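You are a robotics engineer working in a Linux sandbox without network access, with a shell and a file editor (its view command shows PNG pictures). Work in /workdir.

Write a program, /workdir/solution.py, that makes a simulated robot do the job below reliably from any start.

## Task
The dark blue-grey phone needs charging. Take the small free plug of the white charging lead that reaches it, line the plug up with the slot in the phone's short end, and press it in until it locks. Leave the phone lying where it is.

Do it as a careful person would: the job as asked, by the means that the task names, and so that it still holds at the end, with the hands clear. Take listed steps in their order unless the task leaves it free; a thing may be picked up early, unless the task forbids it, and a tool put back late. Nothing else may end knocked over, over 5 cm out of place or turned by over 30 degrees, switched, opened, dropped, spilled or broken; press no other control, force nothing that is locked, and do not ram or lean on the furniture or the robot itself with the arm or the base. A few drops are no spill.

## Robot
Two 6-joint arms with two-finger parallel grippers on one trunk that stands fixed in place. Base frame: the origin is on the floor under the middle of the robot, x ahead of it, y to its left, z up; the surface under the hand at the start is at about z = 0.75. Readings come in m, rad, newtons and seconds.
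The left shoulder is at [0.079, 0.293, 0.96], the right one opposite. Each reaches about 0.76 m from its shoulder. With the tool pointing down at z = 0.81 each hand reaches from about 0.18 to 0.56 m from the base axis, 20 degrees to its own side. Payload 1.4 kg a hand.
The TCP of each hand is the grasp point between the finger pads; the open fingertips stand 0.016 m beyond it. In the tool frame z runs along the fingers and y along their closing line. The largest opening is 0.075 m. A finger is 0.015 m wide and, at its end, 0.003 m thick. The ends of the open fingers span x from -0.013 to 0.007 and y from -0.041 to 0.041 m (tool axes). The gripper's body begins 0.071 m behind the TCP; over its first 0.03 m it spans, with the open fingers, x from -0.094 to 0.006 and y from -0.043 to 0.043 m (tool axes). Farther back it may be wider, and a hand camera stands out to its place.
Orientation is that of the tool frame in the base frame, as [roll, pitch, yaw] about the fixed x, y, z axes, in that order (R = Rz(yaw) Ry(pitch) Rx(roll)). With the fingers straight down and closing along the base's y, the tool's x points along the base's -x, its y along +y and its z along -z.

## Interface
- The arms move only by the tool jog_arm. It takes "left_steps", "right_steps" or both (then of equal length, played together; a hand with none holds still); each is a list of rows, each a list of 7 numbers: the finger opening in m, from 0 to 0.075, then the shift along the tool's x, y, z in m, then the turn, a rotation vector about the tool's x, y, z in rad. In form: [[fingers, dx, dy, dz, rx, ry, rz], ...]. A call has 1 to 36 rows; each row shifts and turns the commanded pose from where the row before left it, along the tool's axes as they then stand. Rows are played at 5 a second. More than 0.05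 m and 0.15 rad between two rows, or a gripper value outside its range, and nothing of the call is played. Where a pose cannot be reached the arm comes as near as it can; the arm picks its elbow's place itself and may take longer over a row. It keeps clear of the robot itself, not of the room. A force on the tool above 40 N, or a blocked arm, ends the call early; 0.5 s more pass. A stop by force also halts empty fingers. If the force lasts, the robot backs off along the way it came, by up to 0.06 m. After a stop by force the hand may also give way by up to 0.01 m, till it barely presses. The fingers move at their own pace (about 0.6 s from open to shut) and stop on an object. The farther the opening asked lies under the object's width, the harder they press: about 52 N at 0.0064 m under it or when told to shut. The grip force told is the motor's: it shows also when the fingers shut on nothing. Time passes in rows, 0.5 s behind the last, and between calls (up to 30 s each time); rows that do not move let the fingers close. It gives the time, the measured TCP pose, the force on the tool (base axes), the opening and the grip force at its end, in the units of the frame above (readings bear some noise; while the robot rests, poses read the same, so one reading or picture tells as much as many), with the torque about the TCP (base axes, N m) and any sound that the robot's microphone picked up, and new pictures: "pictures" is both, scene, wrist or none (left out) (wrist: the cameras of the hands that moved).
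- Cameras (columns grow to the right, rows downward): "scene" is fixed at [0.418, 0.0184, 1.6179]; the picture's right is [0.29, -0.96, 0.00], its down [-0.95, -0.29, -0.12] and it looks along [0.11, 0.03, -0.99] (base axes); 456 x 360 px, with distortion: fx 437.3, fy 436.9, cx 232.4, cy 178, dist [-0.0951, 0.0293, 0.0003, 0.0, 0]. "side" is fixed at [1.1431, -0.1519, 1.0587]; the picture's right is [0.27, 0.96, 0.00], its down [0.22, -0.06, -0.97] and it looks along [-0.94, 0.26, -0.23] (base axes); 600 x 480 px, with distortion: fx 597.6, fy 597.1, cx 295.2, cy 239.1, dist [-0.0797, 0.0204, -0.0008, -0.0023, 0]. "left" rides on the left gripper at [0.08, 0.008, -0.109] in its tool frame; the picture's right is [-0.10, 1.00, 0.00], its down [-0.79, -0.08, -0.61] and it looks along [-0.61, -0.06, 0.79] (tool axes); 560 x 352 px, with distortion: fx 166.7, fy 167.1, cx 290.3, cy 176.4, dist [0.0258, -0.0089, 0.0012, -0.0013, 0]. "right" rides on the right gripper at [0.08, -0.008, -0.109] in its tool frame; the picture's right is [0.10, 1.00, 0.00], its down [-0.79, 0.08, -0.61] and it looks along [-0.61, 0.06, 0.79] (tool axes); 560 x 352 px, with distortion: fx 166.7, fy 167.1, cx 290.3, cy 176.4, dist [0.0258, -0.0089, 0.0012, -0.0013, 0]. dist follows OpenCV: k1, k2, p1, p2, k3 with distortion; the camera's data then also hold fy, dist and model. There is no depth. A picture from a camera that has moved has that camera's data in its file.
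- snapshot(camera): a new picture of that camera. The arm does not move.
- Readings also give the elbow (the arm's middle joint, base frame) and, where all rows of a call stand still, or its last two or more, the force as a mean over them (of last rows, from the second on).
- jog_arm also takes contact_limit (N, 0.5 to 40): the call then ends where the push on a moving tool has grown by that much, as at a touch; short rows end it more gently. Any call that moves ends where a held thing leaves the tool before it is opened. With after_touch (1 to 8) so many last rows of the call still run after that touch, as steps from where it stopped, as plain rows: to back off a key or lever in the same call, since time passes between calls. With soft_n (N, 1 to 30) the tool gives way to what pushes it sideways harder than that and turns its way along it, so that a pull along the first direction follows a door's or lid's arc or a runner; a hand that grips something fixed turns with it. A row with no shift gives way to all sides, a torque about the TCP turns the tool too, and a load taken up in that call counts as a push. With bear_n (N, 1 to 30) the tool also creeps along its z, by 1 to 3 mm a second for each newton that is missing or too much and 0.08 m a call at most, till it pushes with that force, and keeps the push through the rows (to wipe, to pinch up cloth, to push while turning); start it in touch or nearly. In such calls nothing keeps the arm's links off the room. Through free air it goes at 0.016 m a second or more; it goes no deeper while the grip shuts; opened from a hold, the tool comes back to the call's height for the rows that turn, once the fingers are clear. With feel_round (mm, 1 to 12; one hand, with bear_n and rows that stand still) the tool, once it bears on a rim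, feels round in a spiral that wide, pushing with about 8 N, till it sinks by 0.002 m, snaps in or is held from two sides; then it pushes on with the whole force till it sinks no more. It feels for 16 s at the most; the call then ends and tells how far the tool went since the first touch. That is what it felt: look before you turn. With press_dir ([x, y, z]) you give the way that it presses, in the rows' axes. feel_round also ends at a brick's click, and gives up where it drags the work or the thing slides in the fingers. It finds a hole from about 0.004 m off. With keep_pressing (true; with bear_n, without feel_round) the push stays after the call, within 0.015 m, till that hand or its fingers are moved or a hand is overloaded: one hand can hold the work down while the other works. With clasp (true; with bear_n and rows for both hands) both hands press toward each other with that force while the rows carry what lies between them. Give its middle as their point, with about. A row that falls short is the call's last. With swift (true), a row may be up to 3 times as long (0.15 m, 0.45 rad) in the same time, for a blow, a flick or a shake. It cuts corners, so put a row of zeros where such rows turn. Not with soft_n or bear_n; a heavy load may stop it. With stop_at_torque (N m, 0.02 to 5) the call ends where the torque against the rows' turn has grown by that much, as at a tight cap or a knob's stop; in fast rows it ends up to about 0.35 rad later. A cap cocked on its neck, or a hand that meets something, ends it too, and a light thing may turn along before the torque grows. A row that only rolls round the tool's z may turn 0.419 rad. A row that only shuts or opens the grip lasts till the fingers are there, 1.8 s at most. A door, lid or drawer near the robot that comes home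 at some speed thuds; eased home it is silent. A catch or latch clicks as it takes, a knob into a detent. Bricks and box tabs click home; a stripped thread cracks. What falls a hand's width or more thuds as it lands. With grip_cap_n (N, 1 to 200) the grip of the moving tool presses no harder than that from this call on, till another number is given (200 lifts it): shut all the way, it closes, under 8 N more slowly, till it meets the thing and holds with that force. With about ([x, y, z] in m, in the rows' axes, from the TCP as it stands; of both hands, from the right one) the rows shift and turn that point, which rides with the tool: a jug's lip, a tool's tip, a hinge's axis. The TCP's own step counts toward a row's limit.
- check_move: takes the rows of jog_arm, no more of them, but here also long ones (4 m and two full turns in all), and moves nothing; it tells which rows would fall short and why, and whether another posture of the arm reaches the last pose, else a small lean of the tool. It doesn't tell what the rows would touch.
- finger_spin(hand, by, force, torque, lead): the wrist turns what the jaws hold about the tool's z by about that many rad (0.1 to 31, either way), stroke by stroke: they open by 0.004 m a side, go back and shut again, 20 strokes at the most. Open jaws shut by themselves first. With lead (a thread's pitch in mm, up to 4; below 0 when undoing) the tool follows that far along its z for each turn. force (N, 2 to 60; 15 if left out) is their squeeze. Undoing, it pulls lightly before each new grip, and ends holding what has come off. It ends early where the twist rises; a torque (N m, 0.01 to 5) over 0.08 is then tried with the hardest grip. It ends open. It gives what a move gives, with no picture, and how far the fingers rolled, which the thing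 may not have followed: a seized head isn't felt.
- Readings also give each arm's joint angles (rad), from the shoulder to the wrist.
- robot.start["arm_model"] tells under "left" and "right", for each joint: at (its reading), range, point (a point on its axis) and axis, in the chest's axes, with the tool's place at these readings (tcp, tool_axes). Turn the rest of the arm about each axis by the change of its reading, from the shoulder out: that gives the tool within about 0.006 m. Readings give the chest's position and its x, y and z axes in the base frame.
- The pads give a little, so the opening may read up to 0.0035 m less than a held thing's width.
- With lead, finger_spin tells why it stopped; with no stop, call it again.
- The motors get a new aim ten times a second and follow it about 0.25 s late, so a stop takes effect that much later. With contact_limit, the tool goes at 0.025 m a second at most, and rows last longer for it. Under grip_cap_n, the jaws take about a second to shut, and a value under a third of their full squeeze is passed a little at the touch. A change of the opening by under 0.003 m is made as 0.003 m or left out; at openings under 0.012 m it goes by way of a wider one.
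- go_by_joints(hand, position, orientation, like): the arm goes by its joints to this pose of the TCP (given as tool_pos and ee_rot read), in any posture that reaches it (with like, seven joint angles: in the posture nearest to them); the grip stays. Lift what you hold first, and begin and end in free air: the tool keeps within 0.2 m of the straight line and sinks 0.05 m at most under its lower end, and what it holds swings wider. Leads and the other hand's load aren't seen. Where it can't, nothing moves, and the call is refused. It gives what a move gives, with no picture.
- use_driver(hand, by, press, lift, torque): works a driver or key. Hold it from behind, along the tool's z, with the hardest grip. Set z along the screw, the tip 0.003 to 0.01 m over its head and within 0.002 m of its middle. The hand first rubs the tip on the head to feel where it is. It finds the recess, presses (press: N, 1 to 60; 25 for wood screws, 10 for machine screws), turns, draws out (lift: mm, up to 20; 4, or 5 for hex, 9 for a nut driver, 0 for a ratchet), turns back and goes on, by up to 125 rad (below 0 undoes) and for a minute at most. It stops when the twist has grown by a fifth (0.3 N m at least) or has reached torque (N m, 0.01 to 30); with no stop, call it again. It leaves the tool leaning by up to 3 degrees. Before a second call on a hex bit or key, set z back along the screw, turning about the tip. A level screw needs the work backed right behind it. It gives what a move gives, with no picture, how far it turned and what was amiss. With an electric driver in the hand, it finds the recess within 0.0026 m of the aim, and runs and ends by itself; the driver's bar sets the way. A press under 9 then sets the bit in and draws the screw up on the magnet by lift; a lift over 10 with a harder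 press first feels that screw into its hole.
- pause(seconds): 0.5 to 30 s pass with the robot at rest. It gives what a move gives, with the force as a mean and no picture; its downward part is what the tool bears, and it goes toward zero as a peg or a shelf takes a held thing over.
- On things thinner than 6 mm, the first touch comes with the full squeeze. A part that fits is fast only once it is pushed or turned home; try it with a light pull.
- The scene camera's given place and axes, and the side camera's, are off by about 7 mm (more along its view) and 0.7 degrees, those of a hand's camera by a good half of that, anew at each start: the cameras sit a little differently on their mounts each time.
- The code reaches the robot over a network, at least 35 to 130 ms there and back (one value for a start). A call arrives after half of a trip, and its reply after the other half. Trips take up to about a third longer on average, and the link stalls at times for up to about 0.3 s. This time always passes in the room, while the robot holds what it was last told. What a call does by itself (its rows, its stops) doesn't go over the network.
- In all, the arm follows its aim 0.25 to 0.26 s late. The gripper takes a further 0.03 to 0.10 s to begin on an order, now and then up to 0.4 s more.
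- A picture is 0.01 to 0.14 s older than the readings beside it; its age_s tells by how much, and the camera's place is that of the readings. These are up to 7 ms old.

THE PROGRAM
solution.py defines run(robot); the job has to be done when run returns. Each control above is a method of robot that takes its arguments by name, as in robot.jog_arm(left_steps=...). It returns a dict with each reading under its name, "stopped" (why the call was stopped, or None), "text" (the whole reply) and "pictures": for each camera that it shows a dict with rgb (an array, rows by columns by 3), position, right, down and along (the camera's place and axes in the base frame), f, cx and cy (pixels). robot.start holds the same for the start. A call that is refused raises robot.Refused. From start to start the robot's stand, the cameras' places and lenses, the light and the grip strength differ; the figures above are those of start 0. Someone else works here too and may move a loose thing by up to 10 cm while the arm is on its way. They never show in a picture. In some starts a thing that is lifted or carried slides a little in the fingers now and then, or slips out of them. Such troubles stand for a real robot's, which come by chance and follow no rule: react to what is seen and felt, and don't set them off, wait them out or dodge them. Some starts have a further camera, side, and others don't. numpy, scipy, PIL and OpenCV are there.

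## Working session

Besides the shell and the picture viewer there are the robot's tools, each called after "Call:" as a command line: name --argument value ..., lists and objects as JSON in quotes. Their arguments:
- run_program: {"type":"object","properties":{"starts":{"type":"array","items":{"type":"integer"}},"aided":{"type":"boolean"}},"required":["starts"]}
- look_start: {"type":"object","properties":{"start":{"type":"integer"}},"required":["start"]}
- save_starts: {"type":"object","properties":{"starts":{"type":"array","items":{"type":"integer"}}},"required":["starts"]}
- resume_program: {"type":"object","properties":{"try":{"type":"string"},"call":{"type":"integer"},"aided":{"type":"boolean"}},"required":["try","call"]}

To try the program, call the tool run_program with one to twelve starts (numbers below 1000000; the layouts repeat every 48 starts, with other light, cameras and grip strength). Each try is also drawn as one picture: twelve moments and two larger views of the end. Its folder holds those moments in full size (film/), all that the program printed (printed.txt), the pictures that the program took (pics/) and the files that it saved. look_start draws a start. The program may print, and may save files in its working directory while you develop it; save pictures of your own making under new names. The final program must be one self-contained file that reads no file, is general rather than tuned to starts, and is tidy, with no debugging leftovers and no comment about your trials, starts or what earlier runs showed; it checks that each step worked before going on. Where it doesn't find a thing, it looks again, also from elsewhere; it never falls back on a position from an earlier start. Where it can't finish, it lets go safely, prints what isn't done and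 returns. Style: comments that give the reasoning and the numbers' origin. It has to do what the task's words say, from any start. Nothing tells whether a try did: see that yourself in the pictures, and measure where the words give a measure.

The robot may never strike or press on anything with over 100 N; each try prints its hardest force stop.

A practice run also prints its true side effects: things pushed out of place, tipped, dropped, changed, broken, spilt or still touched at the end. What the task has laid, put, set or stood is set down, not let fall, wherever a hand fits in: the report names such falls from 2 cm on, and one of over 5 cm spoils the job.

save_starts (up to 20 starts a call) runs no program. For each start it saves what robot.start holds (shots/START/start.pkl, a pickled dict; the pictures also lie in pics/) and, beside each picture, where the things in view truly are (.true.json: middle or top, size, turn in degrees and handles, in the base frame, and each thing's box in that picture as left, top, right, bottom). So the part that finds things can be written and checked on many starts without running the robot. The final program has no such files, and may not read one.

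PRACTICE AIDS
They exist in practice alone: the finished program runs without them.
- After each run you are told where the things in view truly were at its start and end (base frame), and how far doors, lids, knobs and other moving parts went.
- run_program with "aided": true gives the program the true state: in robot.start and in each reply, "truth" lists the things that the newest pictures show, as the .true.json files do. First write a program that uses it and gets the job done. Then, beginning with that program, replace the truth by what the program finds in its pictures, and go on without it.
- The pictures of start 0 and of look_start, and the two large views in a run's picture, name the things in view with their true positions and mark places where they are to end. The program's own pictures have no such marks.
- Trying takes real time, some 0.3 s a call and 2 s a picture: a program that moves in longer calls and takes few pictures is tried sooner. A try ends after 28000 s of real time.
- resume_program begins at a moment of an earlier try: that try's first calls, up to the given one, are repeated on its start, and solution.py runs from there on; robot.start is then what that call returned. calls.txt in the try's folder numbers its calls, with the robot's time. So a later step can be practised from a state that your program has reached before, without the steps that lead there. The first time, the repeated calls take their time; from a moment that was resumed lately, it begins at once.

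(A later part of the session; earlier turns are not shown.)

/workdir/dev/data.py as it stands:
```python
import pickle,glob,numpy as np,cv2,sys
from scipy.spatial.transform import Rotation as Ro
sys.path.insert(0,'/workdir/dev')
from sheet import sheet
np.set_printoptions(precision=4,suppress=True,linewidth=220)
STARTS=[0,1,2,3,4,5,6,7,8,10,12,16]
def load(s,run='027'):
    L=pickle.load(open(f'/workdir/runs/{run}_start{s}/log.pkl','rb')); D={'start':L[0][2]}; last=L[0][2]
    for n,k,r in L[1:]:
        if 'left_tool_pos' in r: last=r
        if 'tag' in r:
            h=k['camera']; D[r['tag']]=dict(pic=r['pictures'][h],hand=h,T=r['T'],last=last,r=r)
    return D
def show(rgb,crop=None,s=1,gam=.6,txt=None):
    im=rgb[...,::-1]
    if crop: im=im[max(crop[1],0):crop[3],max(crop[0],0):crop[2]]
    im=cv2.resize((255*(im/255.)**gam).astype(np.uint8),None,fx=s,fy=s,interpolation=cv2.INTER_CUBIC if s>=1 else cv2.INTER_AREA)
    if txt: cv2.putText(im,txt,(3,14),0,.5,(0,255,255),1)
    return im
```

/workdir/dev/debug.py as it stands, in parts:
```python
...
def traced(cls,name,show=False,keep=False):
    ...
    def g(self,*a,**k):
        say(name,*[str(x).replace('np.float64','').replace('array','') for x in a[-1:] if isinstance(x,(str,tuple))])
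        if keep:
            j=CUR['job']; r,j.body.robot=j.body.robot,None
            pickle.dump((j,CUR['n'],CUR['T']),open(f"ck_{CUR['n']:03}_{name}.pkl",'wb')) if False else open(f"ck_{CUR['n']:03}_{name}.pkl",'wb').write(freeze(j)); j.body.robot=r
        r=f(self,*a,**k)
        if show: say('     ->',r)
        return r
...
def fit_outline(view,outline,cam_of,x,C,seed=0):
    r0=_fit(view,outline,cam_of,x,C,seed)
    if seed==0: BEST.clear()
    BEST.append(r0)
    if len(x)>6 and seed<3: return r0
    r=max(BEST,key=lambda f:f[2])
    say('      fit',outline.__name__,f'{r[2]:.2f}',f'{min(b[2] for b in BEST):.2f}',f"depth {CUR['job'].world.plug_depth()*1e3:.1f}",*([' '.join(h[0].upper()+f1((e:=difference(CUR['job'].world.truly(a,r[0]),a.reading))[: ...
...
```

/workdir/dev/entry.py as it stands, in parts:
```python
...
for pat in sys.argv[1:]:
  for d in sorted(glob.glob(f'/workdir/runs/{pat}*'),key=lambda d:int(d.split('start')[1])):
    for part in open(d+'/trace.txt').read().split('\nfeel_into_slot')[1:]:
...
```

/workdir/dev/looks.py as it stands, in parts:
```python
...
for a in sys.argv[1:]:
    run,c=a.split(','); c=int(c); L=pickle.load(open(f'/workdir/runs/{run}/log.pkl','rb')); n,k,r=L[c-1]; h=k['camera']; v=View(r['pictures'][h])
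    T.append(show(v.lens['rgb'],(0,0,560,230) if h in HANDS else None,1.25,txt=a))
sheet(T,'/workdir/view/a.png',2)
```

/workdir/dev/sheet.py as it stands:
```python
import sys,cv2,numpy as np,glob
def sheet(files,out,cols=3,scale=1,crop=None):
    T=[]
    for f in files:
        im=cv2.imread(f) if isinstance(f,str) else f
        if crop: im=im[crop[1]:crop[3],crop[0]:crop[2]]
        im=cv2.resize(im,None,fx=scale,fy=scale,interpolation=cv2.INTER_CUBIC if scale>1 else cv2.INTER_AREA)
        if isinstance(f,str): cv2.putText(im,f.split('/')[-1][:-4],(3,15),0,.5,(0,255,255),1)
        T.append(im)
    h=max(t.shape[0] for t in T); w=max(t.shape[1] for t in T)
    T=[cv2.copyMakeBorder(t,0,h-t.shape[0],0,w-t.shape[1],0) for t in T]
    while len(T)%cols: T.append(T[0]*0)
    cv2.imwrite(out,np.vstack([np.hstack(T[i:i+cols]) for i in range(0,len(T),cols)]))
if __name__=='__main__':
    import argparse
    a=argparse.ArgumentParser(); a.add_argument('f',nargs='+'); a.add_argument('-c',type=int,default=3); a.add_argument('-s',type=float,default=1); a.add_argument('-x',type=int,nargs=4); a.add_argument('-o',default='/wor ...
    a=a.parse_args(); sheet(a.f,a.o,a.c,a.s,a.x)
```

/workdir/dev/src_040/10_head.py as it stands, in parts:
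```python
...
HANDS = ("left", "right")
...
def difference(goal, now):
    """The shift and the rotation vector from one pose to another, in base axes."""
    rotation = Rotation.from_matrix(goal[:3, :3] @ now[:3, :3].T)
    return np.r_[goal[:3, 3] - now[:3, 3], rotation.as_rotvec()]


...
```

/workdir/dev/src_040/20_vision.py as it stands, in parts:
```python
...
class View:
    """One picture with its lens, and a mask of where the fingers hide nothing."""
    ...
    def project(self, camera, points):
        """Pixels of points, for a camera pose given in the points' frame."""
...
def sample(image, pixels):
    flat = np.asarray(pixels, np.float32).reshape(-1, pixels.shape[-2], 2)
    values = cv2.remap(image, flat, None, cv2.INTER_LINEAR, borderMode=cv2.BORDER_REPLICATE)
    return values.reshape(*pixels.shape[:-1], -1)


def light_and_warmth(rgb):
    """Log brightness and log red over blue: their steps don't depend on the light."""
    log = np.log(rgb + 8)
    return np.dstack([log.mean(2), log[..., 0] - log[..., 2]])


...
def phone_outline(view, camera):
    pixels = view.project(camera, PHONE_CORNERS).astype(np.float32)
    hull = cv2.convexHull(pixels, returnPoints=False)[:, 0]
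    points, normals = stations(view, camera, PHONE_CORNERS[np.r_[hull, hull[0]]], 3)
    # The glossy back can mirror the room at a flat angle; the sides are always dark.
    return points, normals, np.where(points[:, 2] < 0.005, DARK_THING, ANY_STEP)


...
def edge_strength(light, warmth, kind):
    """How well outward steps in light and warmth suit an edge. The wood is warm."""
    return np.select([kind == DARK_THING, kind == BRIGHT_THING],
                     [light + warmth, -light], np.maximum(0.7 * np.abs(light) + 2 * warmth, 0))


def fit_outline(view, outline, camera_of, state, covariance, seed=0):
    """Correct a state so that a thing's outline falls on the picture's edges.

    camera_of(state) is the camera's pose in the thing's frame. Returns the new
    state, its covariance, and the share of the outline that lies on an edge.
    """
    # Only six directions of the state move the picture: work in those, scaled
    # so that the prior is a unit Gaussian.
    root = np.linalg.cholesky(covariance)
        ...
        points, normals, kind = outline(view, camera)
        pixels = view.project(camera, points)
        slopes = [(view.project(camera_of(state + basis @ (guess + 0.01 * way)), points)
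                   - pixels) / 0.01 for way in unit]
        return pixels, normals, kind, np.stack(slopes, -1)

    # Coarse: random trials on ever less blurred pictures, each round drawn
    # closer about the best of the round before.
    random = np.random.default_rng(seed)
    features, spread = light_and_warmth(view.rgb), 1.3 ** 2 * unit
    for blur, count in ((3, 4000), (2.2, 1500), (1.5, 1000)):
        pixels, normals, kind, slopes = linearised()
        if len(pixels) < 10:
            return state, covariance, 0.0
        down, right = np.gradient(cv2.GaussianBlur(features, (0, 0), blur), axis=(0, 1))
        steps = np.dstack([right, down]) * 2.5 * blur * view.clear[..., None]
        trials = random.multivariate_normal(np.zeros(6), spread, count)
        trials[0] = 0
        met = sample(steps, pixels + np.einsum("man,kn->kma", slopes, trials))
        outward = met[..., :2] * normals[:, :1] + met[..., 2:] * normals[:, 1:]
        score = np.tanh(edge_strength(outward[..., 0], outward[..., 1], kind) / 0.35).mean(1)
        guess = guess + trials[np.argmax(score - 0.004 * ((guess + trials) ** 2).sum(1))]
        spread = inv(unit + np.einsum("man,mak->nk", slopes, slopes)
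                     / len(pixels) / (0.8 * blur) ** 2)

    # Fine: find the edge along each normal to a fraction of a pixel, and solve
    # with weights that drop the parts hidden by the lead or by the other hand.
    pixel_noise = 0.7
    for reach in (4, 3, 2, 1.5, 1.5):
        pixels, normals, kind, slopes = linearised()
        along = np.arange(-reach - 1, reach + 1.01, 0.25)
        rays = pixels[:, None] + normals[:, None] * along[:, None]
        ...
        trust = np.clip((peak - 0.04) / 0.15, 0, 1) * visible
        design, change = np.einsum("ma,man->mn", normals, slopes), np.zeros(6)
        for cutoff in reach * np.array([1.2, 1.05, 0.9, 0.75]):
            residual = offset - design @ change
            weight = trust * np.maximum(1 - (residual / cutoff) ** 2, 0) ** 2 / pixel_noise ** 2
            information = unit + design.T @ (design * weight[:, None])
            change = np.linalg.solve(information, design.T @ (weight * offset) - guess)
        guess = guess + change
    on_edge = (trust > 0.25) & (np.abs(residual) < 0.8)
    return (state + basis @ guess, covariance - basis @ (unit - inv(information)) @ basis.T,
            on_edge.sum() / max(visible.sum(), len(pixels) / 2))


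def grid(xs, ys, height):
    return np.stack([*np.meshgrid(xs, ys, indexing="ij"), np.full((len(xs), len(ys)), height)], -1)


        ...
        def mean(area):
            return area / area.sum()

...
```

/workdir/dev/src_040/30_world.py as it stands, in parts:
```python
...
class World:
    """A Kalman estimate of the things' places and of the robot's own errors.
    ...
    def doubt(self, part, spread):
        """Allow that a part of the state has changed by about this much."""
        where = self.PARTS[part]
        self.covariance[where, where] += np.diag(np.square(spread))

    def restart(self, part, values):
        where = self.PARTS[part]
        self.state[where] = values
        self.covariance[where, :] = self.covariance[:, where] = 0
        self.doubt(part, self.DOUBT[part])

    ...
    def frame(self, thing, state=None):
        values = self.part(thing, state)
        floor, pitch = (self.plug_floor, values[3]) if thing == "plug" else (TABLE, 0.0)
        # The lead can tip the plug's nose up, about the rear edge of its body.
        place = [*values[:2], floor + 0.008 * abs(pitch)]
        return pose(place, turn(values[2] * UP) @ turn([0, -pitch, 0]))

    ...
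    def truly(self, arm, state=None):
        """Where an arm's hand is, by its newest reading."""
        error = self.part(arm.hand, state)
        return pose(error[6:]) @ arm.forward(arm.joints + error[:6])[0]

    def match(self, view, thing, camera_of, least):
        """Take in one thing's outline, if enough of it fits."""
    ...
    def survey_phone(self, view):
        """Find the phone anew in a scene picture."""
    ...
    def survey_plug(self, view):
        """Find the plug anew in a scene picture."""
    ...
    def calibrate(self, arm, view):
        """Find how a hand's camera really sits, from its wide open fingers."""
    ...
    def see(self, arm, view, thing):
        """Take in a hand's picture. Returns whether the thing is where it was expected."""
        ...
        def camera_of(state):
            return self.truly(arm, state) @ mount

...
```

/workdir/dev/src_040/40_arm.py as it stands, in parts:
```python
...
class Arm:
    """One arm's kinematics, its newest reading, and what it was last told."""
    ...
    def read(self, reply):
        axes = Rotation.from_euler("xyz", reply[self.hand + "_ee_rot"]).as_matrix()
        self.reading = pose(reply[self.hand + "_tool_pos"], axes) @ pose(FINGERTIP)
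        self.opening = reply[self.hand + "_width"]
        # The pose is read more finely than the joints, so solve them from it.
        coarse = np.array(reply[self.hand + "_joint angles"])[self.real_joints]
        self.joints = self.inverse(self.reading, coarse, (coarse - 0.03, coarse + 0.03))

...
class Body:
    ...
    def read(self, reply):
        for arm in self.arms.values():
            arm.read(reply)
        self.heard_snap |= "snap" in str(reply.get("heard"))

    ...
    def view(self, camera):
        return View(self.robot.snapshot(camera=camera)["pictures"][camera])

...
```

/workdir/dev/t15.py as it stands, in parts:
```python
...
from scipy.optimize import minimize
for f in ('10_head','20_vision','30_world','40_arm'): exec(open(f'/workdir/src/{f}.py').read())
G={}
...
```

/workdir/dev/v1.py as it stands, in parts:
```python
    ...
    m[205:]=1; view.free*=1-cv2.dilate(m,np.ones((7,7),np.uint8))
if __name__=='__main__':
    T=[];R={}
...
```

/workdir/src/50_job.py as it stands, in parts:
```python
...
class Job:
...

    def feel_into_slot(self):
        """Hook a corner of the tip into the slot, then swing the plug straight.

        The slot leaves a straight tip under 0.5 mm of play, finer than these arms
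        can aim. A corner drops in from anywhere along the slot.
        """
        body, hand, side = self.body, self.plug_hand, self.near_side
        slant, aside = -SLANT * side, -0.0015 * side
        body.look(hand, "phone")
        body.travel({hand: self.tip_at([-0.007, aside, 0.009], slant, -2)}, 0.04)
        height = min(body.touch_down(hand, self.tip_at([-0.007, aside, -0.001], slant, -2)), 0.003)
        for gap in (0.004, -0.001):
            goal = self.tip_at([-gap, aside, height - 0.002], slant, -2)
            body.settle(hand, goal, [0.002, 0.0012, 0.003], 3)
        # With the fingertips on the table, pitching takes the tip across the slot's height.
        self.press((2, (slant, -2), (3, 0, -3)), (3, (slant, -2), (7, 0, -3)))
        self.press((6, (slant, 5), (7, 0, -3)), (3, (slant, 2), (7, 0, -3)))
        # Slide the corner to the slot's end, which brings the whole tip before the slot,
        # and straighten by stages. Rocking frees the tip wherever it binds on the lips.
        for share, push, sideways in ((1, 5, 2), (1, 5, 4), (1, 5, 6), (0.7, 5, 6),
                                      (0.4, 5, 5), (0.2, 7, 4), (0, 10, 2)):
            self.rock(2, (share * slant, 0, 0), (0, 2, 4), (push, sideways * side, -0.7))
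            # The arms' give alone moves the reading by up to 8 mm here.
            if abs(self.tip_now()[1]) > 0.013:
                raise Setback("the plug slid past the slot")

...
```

```bash
cd /workdir; cat > dev/replay.py <<'E'
# replay the looks of a logged run at the World level
import sys,re; sys.path.insert(0,'/workdir/dev')
from data import *
SRC='/workdir/src'
for f in ('10_head','20_vision','30_world','40_arm'): exec(open(f'{SRC}/{f}.py').read())
START=pickle.load(open(sorted(glob.glob('/workdir/shots/*/start.pkl'))[0],'rb'))
def events(run):
    ev=[]; 
    for l in open(f'/workdir/runs/{run}/trace.txt'):
        m=re.match(r" +(\d+) snapshot \{'camera': '(\w+)'",l)
        if m: ev.append([m[2],int(m[1]),'phone'])
        elif l.startswith('      fit plug') and ev: ev[-1][2]='plug'
        elif l.strip()=='let_go': ev.append(['let_go',0,''])
        elif l.startswith(('feel_into_slot',)): ev.append(['held',0,''])
    return ev
def overlay(w,arm,v,crop=(150,50,410,190),s=2.6,txt=''):
    im=show(v.lens['rgb'],crop,s,txt=txt); cam=w.truly(arm)@w.mounts[arm.hand]
    for thing,o in (('phone',phone_outline),('plug',plug_outline)):
        c=inv(w.frame(thing))@cam; p=v.project(c,o(v,c)[0])
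        for x,y in (p-crop[:2]+.5)*s: cv2.circle(im,(int(x),int(y)),1,(0,0,255),-1)
    return im
def replay(run,until=999,each=None):
    L=pickle.load(open(f'/workdir/runs/{run}/log.pkl','rb')); w=World(); arms={h:Arm(h,START) for h in HANDS}
    for cam,c,thing in events(run):
        if c>until: break
        if cam=='let_go':
            for h in HANDS: w.restart(h,0.)
        elif cam=='held': w.doubt('phone',[.002,.002,.02])
        else:
            r=L[c-1][2]; v=View(r['pictures'][cam]); last=[x[2] for x in L[:c] if 'left_tool_pos' in x[2]][-1]
            for a in arms.values(): a.read(last)
            if cam=='scene': ok=w.survey_phone(v) and w.survey_plug(v)
            else:
                ok=(cam in w.mounts or w.calibrate(arms[cam],v)) and w.see(arms[cam],v,thing)
                if not ok: w.doubt(cam,World.ARM_DOUBT)
            if each: each(w,arms.get(cam),v,c,thing,ok,r['T'])
    return w
if __name__=='__main__':
    T=[]
    for a in sys.argv[1:]:
        run,*cs=a.split(','); cs=list(map(int,cs))
        def each(w,arm,v,c,thing,ok,Tr):
            if c in cs: T.append(overlay(w,arm,v,txt=f'{run} {c} {ok}'))
        replay(run,max(cs),each)
    sheet(T,'/workdir/view/a.png',2)
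E
python3 dev/replay.py 044_start33,5,7,12,19
```

```text
(no output)
```

View /workdir/view/a.png

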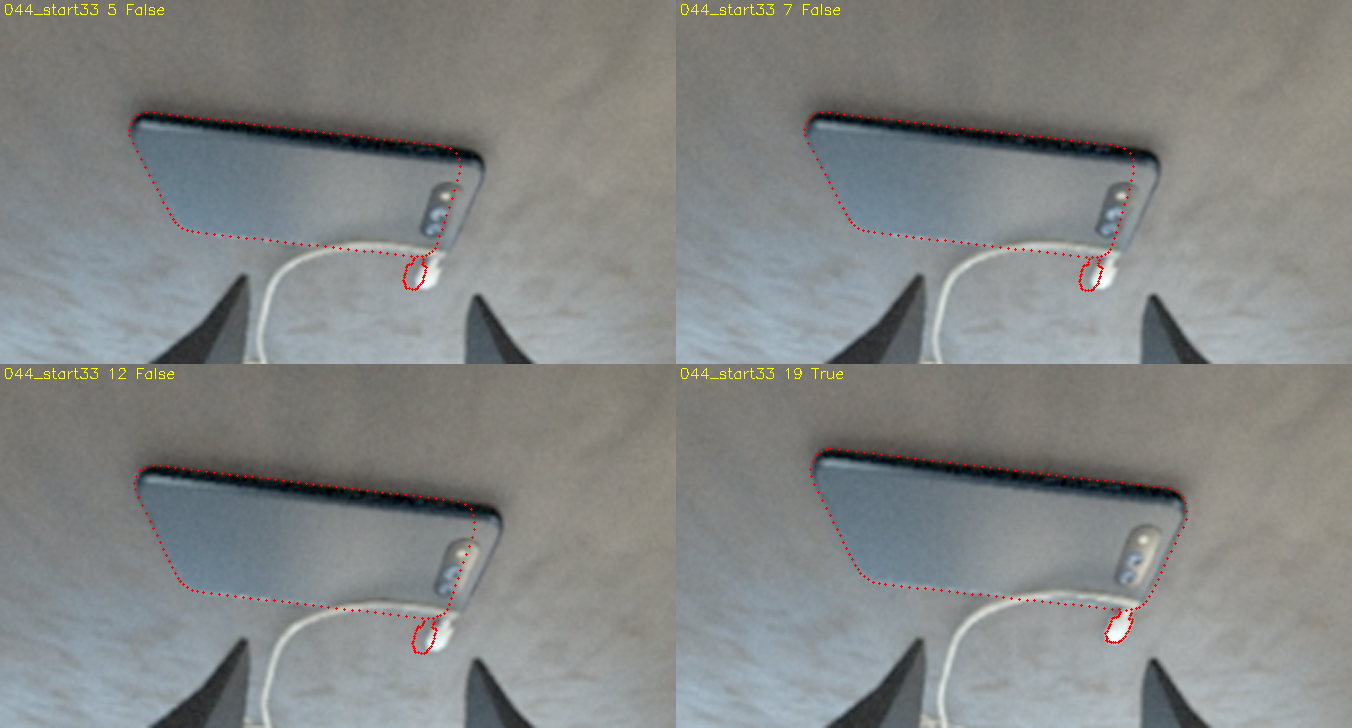

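```bash
cd /workdir; cat > dev/mkset.py <<'E'
# collect every hand look (world before it) from logged runs -> dev/looks_RUN.pkl
import sys,copy,os; exec(open('/workdir/dev/replay.py').read().split("if __name__")[0])
for pat in sys.argv[1:]:
  for d in sorted(glob.glob(f'/workdir/runs/{pat}*')):
    run=os.path.basename(d); out=[]
    if os.path.exists(f'/workdir/dev/set/{run}.pkl'): continue
    _m=World.match
    def match(self,view,thing,camera_of,least):
        if thing=='phone' and least==0.6:
            arm=camera_of.__closure__[[c for c in camera_of.__code__.co_freevars].index('arm')].cell_contents
            out.append(dict(run=run,pic=view.lens,clear=view.clear.astype(np.uint8),w=copy.deepcopy(vars(self)),hand=arm.hand,joints=arm.joints.copy()))
        return _m(self,view,thing,camera_of,least)
    World.match=match
    def each(w,arm,v,c,thing,ok,T):
        if arm and out and 'call' not in out[-1]: out[-1].update(call=c,thing=thing,ok=ok,T=T,after=w.state.copy())
    try: replay(run,999,each)
    except Exception as e: print(run,'ERR',repr(e))
    World.match=_m
    pickle.dump(out,open(f'/workdir/dev/set/{run}.pkl','wb')); print(run,len(out),sum(not o.get('ok') for o in out),end='; ',flush=True)
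E
mkdir -p dev/set; export OMP_NUM_THREADS=1 OPENBLAS_NUM_THREADS=1; time (python3 dev/mkset.py 044 034 > /tmp/a.txt & python3 dev/mkset.py 038 029 031 033 > /tmp/b.txt; wait); cat /tmp/a.txt /tmp/b.txt
```

```text
044_start13 10 0; 044_start14 7 0; 044_start15 8 0; 044_start17 14 0; 044_start33 9 4; 044_start35 7 0; 044_start41 7 0; 044_start46 7 0; 034_start6 5 0; 034_start7 12 0; 034_start8 15 0; 038_start0 7 0; 038_start11 5 0; 038_start2 9 0; 038_start5 27 0; 038_start7 12 0; 038_start8 10 0; 029_start0 7 0; 029_start1 4 0; 029_start2 7 0; 029_start3 5 0; 029_start5 7 0; 029_start6 5 0; 029_start7 1 0; 029_start8 5 0; 031_start0 7 0; 031_start1 5 0; 031_start3 5 0; 031_start6 7 1; 031_start7 21 4; 031_start8 15 0; 033_start12 11 0; 033_start7 11 1; 
real	2m19.027s
user	3m39.299s
sys	0m5.422s
```

```bash
cd /workdir; cat > dev/v1.py <<'E'
import sys,copy,time; exec(open('/workdir/dev/replay.py').read().split("if __name__")[0])
ARMS={h:Arm(h,START) for h in HANDS}
def case(o):
    w=World(); vars(w).update(copy.deepcopy(o['w'])); v=View(o['pic']); v.clear=o['clear'].astype(np.float32); arm=ARMS[o['hand']]; arm.joints=o['joints']
    return w,v,arm,lambda s: inv(w.frame('phone',s))@w.truly(arm,s)@w.mounts[arm.hand]
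def coarse(v,cam,blur,feat):
    pts,nr,kind=phone_outline(v,cam); px=v.project(cam,pts)
    down,right=np.gradient(cv2.GaussianBlur(feat,(0,0),blur),axis=(0,1)); steps=np.dstack([right,down])*2.5*blur*v.clear[...,None]
    met=sample(steps,px[None])[0]; o=met[...,:2]*nr[:,:1]+met[...,2:]*nr[:,1:]
    return np.tanh(edge_strength(o[...,0],o[...,1],kind)/.35).mean()
if __name__=='__main__':
  S=pickle.load(open('/workdir/dev/set/044_start33.pkl','rb'))
  for o in (S[0],S[2],S[4]):
    w,v,arm,cam=case(o); rng=np.random.default_rng(0); R=[]; t=time.time()
    for k in range(30):
        x=w.state+np.linalg.cholesky(w.covariance)@rng.normal(size=31)*(k>0)
        x,C,sh=fit_outline(v,phone_outline,cam,x,w.covariance*(1 if k==0 else .1),k)
        if sh>.5: R.append((sh,x))
    print(o['call'],time.time()-t)
    F=light_and_warmth(v.rgb); E=light_and_warmth(cv2.erode(v.rgb,np.ones((3,3))))
    for sh,x in sorted(R,key=lambda r:-r[0])[:7]: print(f'{sh:.2f}',(cam(x)[:3,3]*1e3).round(),[round(coarse(v,cam(x),b,F),3) for b in (3,2.2,1.5,1)],[round(coarse(v,cam(x),b,E),3) for b in (3,2.2,1.5)])
E
OMP_NUM_THREADS=1 python3 dev/v1.py | sed 's/np.float64//g'
```

```text
5 2.773594856262207
0.91 [ 25. 165. 140.] [(0.807), (0.8), (0.801), (0.778)] [(0.829), (0.804), (0.781)]
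0.91 [ 25. 167. 138.] [(0.81), (0.799), (0.797), (0.777)] [(0.831), (0.805), (0.78)]
0.90 [ 14. 165. 143.] [(0.805), (0.795), (0.79), (0.763)] [(0.827), (0.799), (0.772)]
0.90 [ 22. 165. 141.] [(0.806), (0.798), (0.798), (0.776)] [(0.828), (0.802), (0.779)]
0.89 [ 38. 167. 158.] [(0.785), (0.772), (0.761), (0.734)] [(0.799), (0.773), (0.745)]
0.89 [ 23. 164. 143.] [(0.804), (0.801), (0.798), (0.775)] [(0.827), (0.803), (0.776)]
0.89 [ 19. 165. 143.] [(0.804), (0.795), (0.793), (0.77)] [(0.826), (0.799), (0.773)]
12 2.776181936264038
0.91 [ 23. 156. 142.] [(0.781), (0.785), (0.792), (0.771)] [(0.811), (0.797), (0.774)]
0.91 [ 17. 157. 143.] [(0.78), (0.782), (0.787), (0.768)] [(0.809), (0.793), (0.771)]
0.90 [ 22. 157. 141.] [(0.782), (0.785), (0.793), (0.773)] [(0.813), (0.798), (0.777)]
0.89 [ 36. 158. 160.] [(0.78), (0.774), (0.769), (0.738)] [(0.791), (0.773), (0.752)]
0.89 [ 24. 158. 138.] [(0.784), (0.786), (0.796), (0.777)] [(0.817), (0.803), (0.783)]
0.89 [ 21. 157. 141.] [(0.782), (0.784), (0.792), (0.772)] [(0.812), (0.797), (0.776)]
0.89 [ 17. 157. 141.] [(0.782), (0.783), (0.79), (0.772)] [(0.812), (0.796), (0.776)]
19 2.637608528137207
0.92 [ 25. 153. 141.] [(0.771), (0.791), (0.803), (0.781)] [(0.806), (0.799), (0.79)]
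0.89 [ 17. 152. 146.] [(0.769), (0.787), (0.796), (0.774)] [(0.799), (0.79), (0.776)]
0.89 [ 17. 153. 145.] [(0.768), (0.786), (0.796), (0.775)] [(0.8), (0.791), (0.78)]
0.87 [ 37. 152. 163.] [(0.775), (0.781), (0.774), (0.744)] [(0.782), (0.772), (0.757)]
0.86 [ 25. 150. 169.] [(0.767), (0.77), (0.762), (0.727)] [(0.771), (0.76), (0.746)]
0.86 [ 37. 152. 162.] [(0.769), (0.773), (0.767), (0.737)] [(0.776), (0.764), (0.752)]
0.85 [ 25. 151. 146.] [(0.772), (0.789), (0.795), (0.768)] [(0.798), (0.787), (0.768)]
```

```bash
cd /workdir; cat > dev/v2.py <<'E'
import sys,copy,time; exec(open('/workdir/dev/v1.py').read().split("if __name__")[0])
SRC_V=open('/workdir/src/20_vision.py').read(); FIT=SRC_V[SRC_V.index('def fit_outline'):SRC_V.index('def grid')]
def variant(*subs):
    s=FIT
    for a,b in subs:
        assert a in s,a
        s=s.replace(a,b)
    g=dict(globals()); exec(s,g); return g['fit_outline']
def score(v,cam,x,sh): return coarse(v,cam(x),1.5,v.F)+.3*sh
def far(v,cam,x,g):
    pts,nr,_=phone_outline(v,cam(g)); d=((v.project(cam(x),pts)-v.project(cam(g),pts))*nr).sum(1); vis=sample(v.clear,v.project(cam(g),pts))[:,0]>.9
    return np.percentile(np.abs(d[vis]),95)
def cases():
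    for f in sorted(glob.glob('/workdir/dev/set/*.pkl')):
        for o in pickle.load(open(f,'rb')):
            if 'call' in o: yield o
if __name__=='__main__':
    part=int(sys.argv[1]); G={}
    for i,o in enumerate(cases()):
        if i%2!=part: continue
        w,v,arm,cam=case(o); v.F=light_and_warmth(v.rgb); rng=np.random.default_rng(0); R=[]; Lc=np.linalg.cholesky(w.covariance)
        for k in range(20):
            x0=(o['after'] if k<4 else w.state)+Lc@rng.normal(size=31)*(0 if k==0 else .4 if k<4 else 1)
            x,C,sh=fit_outline(v,phone_outline,cam,x0,w.covariance*.2,k)
            if sh>.3: R.append((score(v,cam,x,sh),sh,x))
        if not R: print(o['run'],o['call'],'none'); continue
        s,sh,g=max(R,key=lambda r:r[0]); d=far(v,cam,o['after'],g); m=np.linalg.solve(Lc,g-w.state)
        G[o['run'],o['call']]=g
        if d>2 or sh<.8: print(o['run'],o['call'],o['hand'],o['ok'],f'd {d:.1f} share {sh:.2f} s {s:.3f} was {score(v,cam,o["after"],sh):.3f} maha {norm(m):.1f}')
    pickle.dump(G,open(f'/workdir/dev/gold{part}.pkl','wb'))
E
export OMP_NUM_THREADS=1 OPENBLAS_NUM_THREADS=1; time (python3 dev/v2.py 0 > /tmp/a.txt & python3 dev/v2.py 1 > /tmp/b.txt; wait); cat /tmp/a.txt /tmp/b.txt | sort
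```

```text
Traceback (most recent call last):
Traceback (most recent call last):
  File "/workdir/dev/v2.py", line 1, in <module>
    import sys,copy,time; exec(open('/workdir/dev/v1.py').read().split("if __name__")[0])
                          ~~~~^^^^^^^^^^^^^^^^^^^^^^^^^^^^^^^^^^^^^^^^^^^^^^^^^^^^^^^^^^^
  File "<string>", line 1
    import sys,copy,time; exec(open('/workdir/dev/replay.py').read().split("
                                                                           ^
SyntaxError: unterminated string literal (detected at line 1)
  File "/workdir/dev/v2.py", line 1, in <module>
    import sys,copy,time; exec(open('/workdir/dev/v1.py').read().split("if __name__")[0])
                          ~~~~^^^^^^^^^^^^^^^^^^^^^^^^^^^^^^^^^^^^^^^^^^^^^^^^^^^^^^^^^^^
  File "<string>", line 1
    import sys,copy,time; exec(open('/workdir/dev/replay.py').read().split("
                                                                           ^
SyntaxError: unterminated string literal (detected at line 1)

real	0m0.032s
user	0m0.049s
sys	0m0.008s
```

```bash
cd /workdir; sed -i '1s/.*/from replay import *\nimport copy,time/' dev/v1.py; sed -i '1s/.*/from v1 import */' dev/v2.py; export OMP_NUM_THREADS=1 OPENBLAS_NUM_THREADS=1; time (python3 dev/v2.py 0 > /tmp/a.txt & python3 dev/v2.py 1 > /tmp/b.txt; wait); cat /tmp/a.txt /tmp/b.txt | sort
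```

```text
031_start6 6 right False d 5.3 share 0.55 s 0.361 was 0.268 maha 5.9
031_start7 145 left False d 9.1 share 0.36 s 0.262 was 0.075 maha 5.6
031_start7 32 none
031_start7 61 none
031_start7 82 none
033_start7 4 left True d 9.8 share 0.90 s 1.096 was 0.990 maha 4.3
033_start7 5 left True d 2.4 share 0.84 s 0.976 was 0.950 maha 4.8
033_start7 8 left False d 10.6 share 0.39 s 0.503 was 0.124 maha 7.1
034_start7 96 right True d 0.5 share 0.77 s 1.026 was 1.029 maha 5.7
044_start13 51 right True d 2.3 share 0.94 s 1.187 was 1.022 maha 4.3
044_start13 54 right True d 0.4 share 0.79 s 0.888 was 0.865 maha 3.7
044_start33 12 right False d 9.3 share 0.90 s 1.064 was 1.038 maha 5.4
044_start33 14 right False d 9.1 share 0.83 s 1.023 was 1.012 maha 7.1
044_start33 5 right False d 8.5 share 0.93 s 1.083 was 1.041 maha 5.0
044_start33 7 right False d 8.7 share 0.91 s 1.074 was 1.038 maha 7.1
real	4m13.868s
user	8m6.727s
sys	0m15.088s
```

```bash
cd /workdir; cat > dev/v3.py <<'E'
from v2 import *
G={**pickle.load(open('/workdir/dev/gold0.pkl','rb')),**pickle.load(open('/workdir/dev/gold1.pkl','rb'))}
SPREAD='''        spread = inv(unit + np.einsum("man,mak->nk", slopes, slopes)
                     / len(pixels) / (0.8 * blur) ** 2)'''
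NORMAL='''        design = np.einsum("ma,man->mn", normals, slopes)
        spread = inv(unit + design.T @ design / len(pixels) / (KK * blur) ** 2)'''
ROUNDS='((3, 4000), (2.2, 1500), (1.5, 1000))'
TAIL=("        trials[0] = 0\n","        trials[0] = 0\n        trials *= random.uniform(0, 1, (count, 1)) if blur < 4 else 1\n")
V={'A':variant(),
 'B':variant(('0.004 * ((guess','0.002 * ((guess')),
 'C':variant(('0.004 * ((guess','0.002 * ((guess'),(SPREAD,NORMAL.replace('KK','1.0')),(ROUNDS,'((4, 2000), (3, 1500), (2.2, 1500), (2.2, 1000), (1.5, 1000))'),TAIL),
 'D':variant(('0.004 * ((guess','0.002 * ((guess'),(SPREAD,NORMAL.replace('KK','0.5')),(ROUNDS,'((4, 2000), (3, 1500), (2.2, 1500), (2.2, 1000), (1.5, 1000))')),
 'E':variant(('0.004 * ((guess','0.002 * ((guess'),(SPREAD,NORMAL.replace('KK','0.7')),(ROUNDS,'((4, 2000), (2.2, 2000), (1.5, 2000), (1.5, 1000))'),TAIL),
}
if __name__=='__main__':
    part=int(sys.argv[1]); names=sys.argv[2]; R={n:[] for n in names}; Tm={n:0 for n in names}; j=0
    for o in cases():
        key=o['run'],o['call']; w,v,arm,cam=case(o)
        if key not in G or o['run'] in('033_start7','031_start7','031_start6'): continue
        if np.sqrt(np.diag(w.covariance)[w.PARTS[o['hand']]][5])<.059: continue
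        j+=1
        if j%2!=part: continue
        g=G[key]; v.F=light_and_warmth(v.rgb); Lc=np.linalg.cholesky(w.covariance); rng=np.random.default_rng(j)
        x0=w.state if o['run']=='044_start33' else g+1.1*Lc@rng.normal(size=31)
        for n in names:
            t=time.time(); F=[V[n](v,phone_outline,cam,x0,w.covariance,k) for k in range(8)]; Tm[n]+=time.time()-t
            R[n].append([(far(v,cam,x,g)<2.5,sh,score(v,cam,x,sh) if sh>0 else 0) for x,C,sh in F])
    pickle.dump((R,Tm),open(f'/tmp/r{part}.pkl','wb'))
E
cat > dev/v4.sh <<'E'
export OMP_NUM_THREADS=1 OPENBLAS_NUM_THREADS=1; cd /workdir; python3 dev/v3.py 0 $1 & python3 dev/v3.py 1 $1; wait
python3 - <<'F'
import pickle,numpy as np
(a,ta),(b,tb)=[pickle.load(open(f'/tmp/r{p}.pkl','rb')) for p in (0,1)]
for n in a:
    r=np.array(a[n]+b[n]); pick=lambda k,m:r[np.arange(len(r)),r[:,:m,k].argmax(1)]
    print(n,len(r),f'single {r[...,0].mean():.3f} t {(ta[n]+tb[n])/len(r)/8:.3f}',*[f"{'share' if k==1 else 'score'}{m}: bad {int((1-pick(k,m)[:,0]).sum())} (accepted {int(((1-pick(k,m)[:,0])*(pick(k,m)[:,1]>.6)).sum())})" for k,m in((1,4),(2,4),(2,8))])
F
E
time bash dev/v4.sh ABCDE
```

```text
A 90 single 0.928 t 0.084 share4: bad 4 (accepted 4) score4: bad 3 (accepted 3) score8: bad 2 (accepted 2)
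B 90 single 0.921 t 0.083 share4: bad 5 (accepted 5) score4: bad 4 (accepted 4) score8: bad 3 (accepted 3)
C 90 single 0.935 t 0.097 share4: bad 5 (accepted 5) score4: bad 4 (accepted 4) score8: bad 4 (accepted 4)
D 90 single 0.928 t 0.097 share4: bad 4 (accepted 4) score4: bad 4 (accepted 4) score8: bad 3 (accepted 3)
E 90 single 0.931 t 0.091 share4: bad 4 (accepted 4) score4: bad 3 (accepted 3) score8: bad 2 (accepted 2)
real	2m55.786s
user	5m31.017s
sys	0m15.978s
```

```bash
cd /workdir; cat > dev/v5.py <<'E'
from v3 import *
for o in list(pickle.load(open('/workdir/dev/set/044_start33.pkl','rb')))[:3:2]:
    w,v,arm,cam=case(o); g=G[o['run'],o['call']]; v.F=light_and_warmth(v.rgb)
    Lc=np.linalg.cholesky(w.covariance); eff=np.array([difference(cam(w.state+.01*a),cam(w.state)) for a in Lc.T])/.01
    def maha(x): d=difference(cam(x),cam(w.state)); return np.sqrt(d@inv(eff.T@eff)@d)
    print('gold',maha(g),'wrong',maha(o['after']),'prior far',far(v,cam,w.state,g))
    import builtins
    builtins.DBG=lambda x,b,s: print(f'   b{b} far {far(v,cam,x,g):.1f} m {maha(x):.1f} s {s:.3f} gold {coarse(v,cam(g),b,v.F):.3f}',end='')
    f=variant(("        spread = inv(unit +","        DBG(state+basis@guess,blur,score.max())\n        spread = inv(unit +"))
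    for k in range(4): f(v,phone_outline,cam,w.state,w.covariance,k); print()
E
python3 dev/v5.py
```

```text
gold 1.7670441136185968 wrong 2.7322162765689666 prior far 8.138640903628461
   b3 far 8.9 m 1.8 s 0.853 gold 0.806   b2.2 far 6.8 m 1.6 s 0.845 gold 0.801   b1.5 far 7.3 m 2.2 s 0.806 gold 0.804
   b3 far 7.9 m 3.2 s 0.843 gold 0.806   b2.2 far 8.7 m 2.0 s 0.849 gold 0.801   b1.5 far 7.5 m 1.9 s 0.792 gold 0.804
   b3 far 9.8 m 2.2 s 0.867 gold 0.806   b2.2 far 8.3 m 1.9 s 0.858 gold 0.801   b1.5 far 8.3 m 1.9 s 0.797 gold 0.804
   b3 far 8.4 m 1.8 s 0.846 gold 0.806   b2.2 far 8.4 m 1.7 s 0.846 gold 0.801   b1.5 far 7.6 m 2.1 s 0.799 gold 0.804
gold 2.0641109857639917 wrong 3.04618331886629 prior far 19.646701455866115
   b3 far 10.1 m 2.6 s 0.830 gold 0.784   b2.2 far 11.6 m 2.8 s 0.849 gold 0.785   b1.5 far 10.4 m 2.4 s 0.786 gold 0.795
   b3 far 8.6 m 2.1 s 0.819 gold 0.784   b2.2 far 3.0 m 1.4 s 0.798 gold 0.785   b1.5 far 1.2 m 1.5 s 0.796 gold 0.795
   b3 far 9.2 m 2.4 s 0.855 gold 0.784   b2.2 far 10.9 m 2.7 s 0.841 gold 0.785   b1.5 far 10.6 m 3.3 s 0.807 gold 0.795
   b3 far 3.4 m 1.6 s 0.788 gold 0.784   b2.2 far 2.5 m 1.5 s 0.795 gold 0.785   b1.5 far 1.1 m 1.8 s 0.791 gold 0.795
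```

```bash
cd /workdir; python3 - <<'E'
p='dev/v3.py'; s=open(p).read()
s=s.replace("if __name__","""OP=lambda k:('light_and_warmth(view.rgb), 1.3',f'light_and_warmth(cv2.morphologyEx(view.rgb, cv2.MORPH_OPEN, np.ones(({k},{k})))), 1.3')
ER=('light_and_warmth(view.rgb), 1.3','light_and_warmth(cv2.erode(view.rgb,np.ones((3,3)))), 1.3')
V.update(F=variant(OP(7)),G=variant(OP(13)),H=variant(ER),I=variant((ROUNDS,'((2, 6000), (1.5, 2000), (1.2, 1000))'),('(0.8 * blur)','(1.2 * blur)')))
if __name__""",1); open(p,'w').write(s)
E
time bash dev/v4.sh FGHI
```

```text
F 90 single 0.958 t 0.087 share4: bad 2 (accepted 2) score4: bad 2 (accepted 2) score8: bad 1 (accepted 1)
G 90 single 0.992 t 0.088 share4: bad 0 (accepted 0) score4: bad 0 (accepted 0) score8: bad 0 (accepted 0)
H 90 single 0.940 t 0.087 share4: bad 3 (accepted 3) score4: bad 2 (accepted 2) score8: bad 2 (accepted 2)
I 90 single 0.936 t 0.101 share4: bad 4 (accepted 4) score4: bad 3 (accepted 3) score8: bad 1 (accepted 1)
real	2m26.241s
user	4m26.491s
sys	0m13.526s
```

```bash
cd /workdir; python3 - <<'E'
p='src/20_vision.py'; s=open(p).read()
s=s.replace('''    random = np.random.default_rng(seed)
    features, spread = light_and_warmth(view.rgb), 1.3 ** 2 * unit
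''','''    random, rgb = np.random.default_rng(seed), view.rgb
    if outline is phone_outline:
        # Where the back mirrors, only a thin dark rim marks the outline, and blurring
        # would lose it. So first fill in all narrow bright streaks, the lead among them.
        rgb = cv2.morphologyEx(rgb, cv2.MORPH_OPEN, np.ones((13, 13), np.uint8))
    features, spread = light_and_warmth(rgb), 1.3 ** 2 * unit
''')
open(p,'w').write(s)
E
cat > dev/v6.py <<'E'
from v2 import *
G={**pickle.load(open('/workdir/dev/gold0.pkl','rb')),**pickle.load(open('/workdir/dev/gold1.pkl','rb'))}
part=int(sys.argv[1]); n=bad=0
for i,o in enumerate(cases()):
    key=o['run'],o['call']
    if i%2!=part or key not in G: continue
    w,v,arm,cam=case(o); g=G[key]; Lc=np.linalg.cholesky(w.covariance); rng=np.random.default_rng(i)
    for x0 in (w.state,g+1.3*Lc@rng.normal(size=31)):
        F=[fit_outline(v,phone_outline,cam,x0,w.covariance,k) for k in range(4)]; x,C,sh=max(F,key=lambda f:f[2]); n+=4; bad+=sum(far(v,cam,f[0],g)>2.5 for f in F)
        if far(v,cam,x,g)>2 or sh<.75: print(*key,o['hand'],'nat' if x0 is w.state else 'pert',f'{far(v,cam,x,g):.1f} {sh:.2f}')
print(n,bad)
E
export OMP_NUM_THREADS=1 OPENBLAS_NUM_THREADS=1; time (python3 dev/v6.py 0 > /tmp/a.txt & python3 dev/v6.py 1 > /tmp/b.txt; wait); cat /tmp/a.txt /tmp/b.txt | sort; cat dev/t7.py | head -30
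```

```text
031_start6 6 right nat 14.8 0.49
031_start6 6 right pert 14.8 0.38
031_start7 145 left nat 26.9 0.49
031_start7 145 left pert 26.5 0.48
033_start7 5 left nat 2.2 0.84
033_start7 8 left nat 0.9 0.38
033_start7 8 left pert 13.4 0.93
034_start7 96 right nat 0.5 0.75
038_start5 5 left pert 11.2 0.58
044_start13 51 right nat 3.2 0.89
044_start13 51 right pert 3.2 0.88
044_start14 5 left pert 48.2 0.36
044_start14 8 left nat 7.1 0.87
044_start14 8 left pert 7.0 0.87
044_start15 5 left pert 14.9 0.63
044_start46 5 left pert 9.8 0.87
1152 34
1176 31
import sys,json,time; sys.path.insert(0,'/workdir/dev')
from data import *
for f in ('10_head','20_vision'): exec(open(f'/workdir/src/{f}.py').read())
def test(pic,T,name):
    v=View(pic); t=time.time(); s1,ph=find_phone(v,v.pose); t1=time.time(); s2,pl=find_plug(v,v.pose); t2=time.time()
    F=pose([*ph[:2],TABLE],turn([0,0,ph[2]])); lead=camera_end_lead(v,inv(F)@v.pose)
    e1=ph[:2]-T['phone']['centre'][:2]; e2=pl[:2]-T['phone lead plug']['centre'][:2]
    print(name,f"{s1:.2f} {(e1*1e3).round()} {np.degrees(ph[2]):.0f} lead {lead:.2f} | {s2:.2f} {((e2-e1)*1e3).round()} {(np.degrees(pl[2])-T['phone lead plug']['yaw']+90)%360-180:.0f}", f"{t1-t:.1f} {t2-t1:.1f}" if name==0 else '')
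for s in range(48):
    st=pickle.load(open(f'../shots/{s}/start.pkl','rb'))
    tj=json.load(open(glob.glob(f'../shots/{s}/pics/*scene.true.json')[0])); tj=tj if isinstance(tj,list) else tj['things']
    test(st['pictures']['scene'],{t['name']:t for t in tj},s)
for s in STARTS:
    d=load(s)['S1']; test(d['pic'],d['T'],f'{s}S1')
real	1m47.360s
user	3m18.391s
sys	0m11.687s
```

```bash
cd /workdir; cat > dev/v6.py <<'E'
from v2 import *
G={**pickle.load(open('/workdir/dev/gold0.pkl','rb')),**pickle.load(open('/workdir/dev/gold1.pkl','rb'))}
part=int(sys.argv[1]); R=[]
f=variant(("if outline is phone_outline:","if seed%2:"),("            on_edge.sum() / max(visible.sum(), len(pixels) / 2))","""            np.r_[[on_edge.sum(),(trust*np.exp(-(residual/.8)**2)).sum(),(visible*np.tanh(peak/.35)*np.exp(-(residual/1.)**2)).sum(),(visible*np.tanh(peak/.6)*(np.abs(residual)<.8)).sum()]/ max(visible.sum(), len(pixels) / 2),score.max(),guess@guess])"""),("return state, covariance, 0.0","return state,covariance,np.zeros(6)"))
for i,o in enumerate(cases()):
    key=o['run'],o['call']
    if i%2!=part or key not in G or key in(('031_start6',6),('031_start7',145),('033_start7',8)): continue
    w,v,arm,cam=case(o); g=G[key]; Lc=np.linalg.cholesky(w.covariance); rng=np.random.default_rng(i); v.F=light_and_warmth(v.rgb)
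    for x0 in (w.state,g+1.3*Lc@rng.normal(size=31)):
        F=[f(v,phone_outline,cam,x0,w.covariance,k) for k in range(6)]
        R.append((key,x0 is w.state,[[far(v,cam,x,g),*s,coarse(v,cam(x),1.5,v.F) if s[0]>0 else 0] for x,C,s in F]))
pickle.dump(R,open(f'/tmp/r{part}.pkl','wb'))
E
export OMP_NUM_THREADS=1 OPENBLAS_NUM_THREADS=1; time (python3 dev/v6.py 0 & python3 dev/v6.py 1; wait); python3 - <<'E'
import pickle,numpy as np
R=sum([pickle.load(open(f'/tmp/r{p}.pkl','rb')) for p in (0,1)],[]); r=np.array([x[2] for x in R]); print(r.shape,'none right',(r[...,0].min(1)>2.5).sum())
for name,s in dict(share=r[...,1],soft=r[...,2],str35=r[...,3],str6=r[...,4],blur=r[...,7],mix=r[...,7]+.3*r[...,1],softp=r[...,2]-.003*r[...,6],str35p=r[...,3]-.003*r[...,6]).items():
    for m in (4,6):
        p=r[np.arange(len(r)),s[:,:m].argmax(1)]; bad=np.nonzero(p[:,0]>2.5)[0]
        print(name,m,[f"{R[i][0][0][1:].replace('_start','_')},{R[i][0][1]}{'n' if R[i][1] else ''}:{p[i,0]:.0f}/{p[i,1]:.2f}" for i in bad])
E
```

```text
(576, 6, 8) none right 3
share 4 ['38_5,5:11/0.58', '44_13,51n:3/0.89', '44_13,51:3/0.88', '44_14,8n:7/0.87', '44_15,5:15/0.62', '44_33,12n:9/0.89', '44_14,5:48/0.36', '44_46,5:10/0.87']
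share 6 ['38_5,5:11/0.58', '44_13,51n:3/0.89', '44_13,51:3/0.88', '44_15,5:15/0.62', '44_33,12n:9/0.89', '44_14,5:48/0.36']
soft 4 ['38_5,5:10/0.55', '44_13,51n:3/0.89', '44_13,51:3/0.88', '44_14,8n:7/0.87', '44_15,5:15/0.62', '44_14,5:48/0.36', '44_46,5:10/0.87']
soft 6 ['38_5,5:10/0.55', '44_13,51n:3/0.89', '44_13,51:3/0.88', '44_15,5:15/0.62', '44_14,5:48/0.36']
str35 4 ['38_5,5:11/0.58', '44_13,51n:3/0.89', '44_13,51:3/0.88', '44_14,8n:7/0.87', '44_15,5:15/0.62', '44_14,5:48/0.36', '44_46,5:10/0.87']
str35 6 ['38_5,5:11/0.58', '44_13,51n:3/0.89', '44_13,51:3/0.88', '44_15,5:15/0.62', '44_14,5:48/0.36']
str6 4 ['38_5,5:11/0.58', '44_13,51n:3/0.89', '44_13,51:3/0.88', '44_14,8n:7/0.87', '44_15,5:15/0.62', '44_14,5:48/0.36', '44_46,5:10/0.87']
str6 6 ['38_5,5:11/0.58', '44_13,51n:3/0.89', '44_13,51:3/0.88', '44_15,5:15/0.62', '44_14,5:48/0.36']
blur 4 ['38_5,5:14/0.56', '44_14,8n:7/0.87', '44_15,5:15/0.60', '44_14,5:48/0.36', '44_46,5:10/0.87', '44_46,48:3/0.84']
blur 6 ['38_5,5:14/0.56', '44_15,5:15/0.60', '44_14,5:48/0.36', '44_46,48:3/0.84']
mix 4 ['38_5,5:11/0.58', '44_14,8n:7/0.87', '44_15,5:15/0.62', '44_14,5:48/0.36', '44_46,5:10/0.87']
mix 6 ['38_5,5:11/0.58', '44_15,5:15/0.62', '44_14,5:48/0.36']
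softp 4 ['38_5,5:10/0.55', '44_13,51n:3/0.89', '44_13,51:3/0.88', '44_14,8n:7/0.87', '44_15,5:15/0.62', '44_14,5:48/0.36', '44_46,5:10/0.87']
softp 6 ['38_5,5:10/0.55', '44_13,51n:3/0.89', '44_13,51:3/0.88', '44_15,5:15/0.62', '44_14,5:48/0.36']
str35p 4 ['38_5,5:11/0.58', '44_13,51n:3/0.89', '44_13,51:3/0.88', '44_14,8n:7/0.87', '44_15,5:15/0.62', '44_14,5:48/0.36', '44_46,5:10/0.86']
str35p 6 ['38_5,5:11/0.58', '44_13,51n:3/0.89', '44_13,51:3/0.88', '44_15,5:15/0.62', '44_14,5:48/0.36']
real	2m29.754s
user	4m40.838s
sys	0m10.976s
```

```bash
cd /workdir; python3 - <<'E'
p='src/20_vision.py'; s=open(p).read()
s=s.replace('''def fit_outline(view, outline, camera_of, state, covariance, seed=0):''','''def fit_outline(view, outline, camera_of, state, covariance, seed=0):''')
s=s.replace('''    if outline is phone_outline:
        # Where the back mirrors, only a thin dark rim marks the outline, and blurring
        # would lose it. So first fill in all narrow bright streaks, the lead among them.
''','''    if outline is phone_outline and seed % 2:
        # Where the back mirrors, only a thin dark rim marks the outline, and blurring
        # loses it. So every other search first fills in all narrow bright streaks.
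''')
s=s.replace('''    on_edge = (trust > 0.25) & (np.abs(residual) < 0.8)
''','''    on_edge = trust * np.exp(-(residual / 0.8) ** 2)
''')
open(p,'w').write(s)
import pickle,numpy as np
R=sum([pickle.load(open(f'/tmp/r{p}.pkl','rb')) for p in (0,1)],[]); r=np.array([x[2] for x in R]); p=r[np.arange(len(r)),r[...,2].argmax(1)]
ok=p[:,0]<2.5; print('soft right',np.percentile(p[ok,2],[0,1,5,50]).round(2),'share right',np.percentile(p[ok,1],[0,1,5,50]).round(2),'soft wrong',p[~ok,2].round(2))
E
sed -i 's/crop=(150,50,410,190),s=2.6/crop=(90,0,470,190),s=1.8/' dev/replay.py; python3 dev/replay.py 044_start14,5,8 044_start15,5 044_start13,51
```

```text
soft right [0.68 0.73 0.77 0.89] share right [0.72 0.82 0.85 0.96] soft wrong [0.47 0.83 0.83 0.51 0.33]
```

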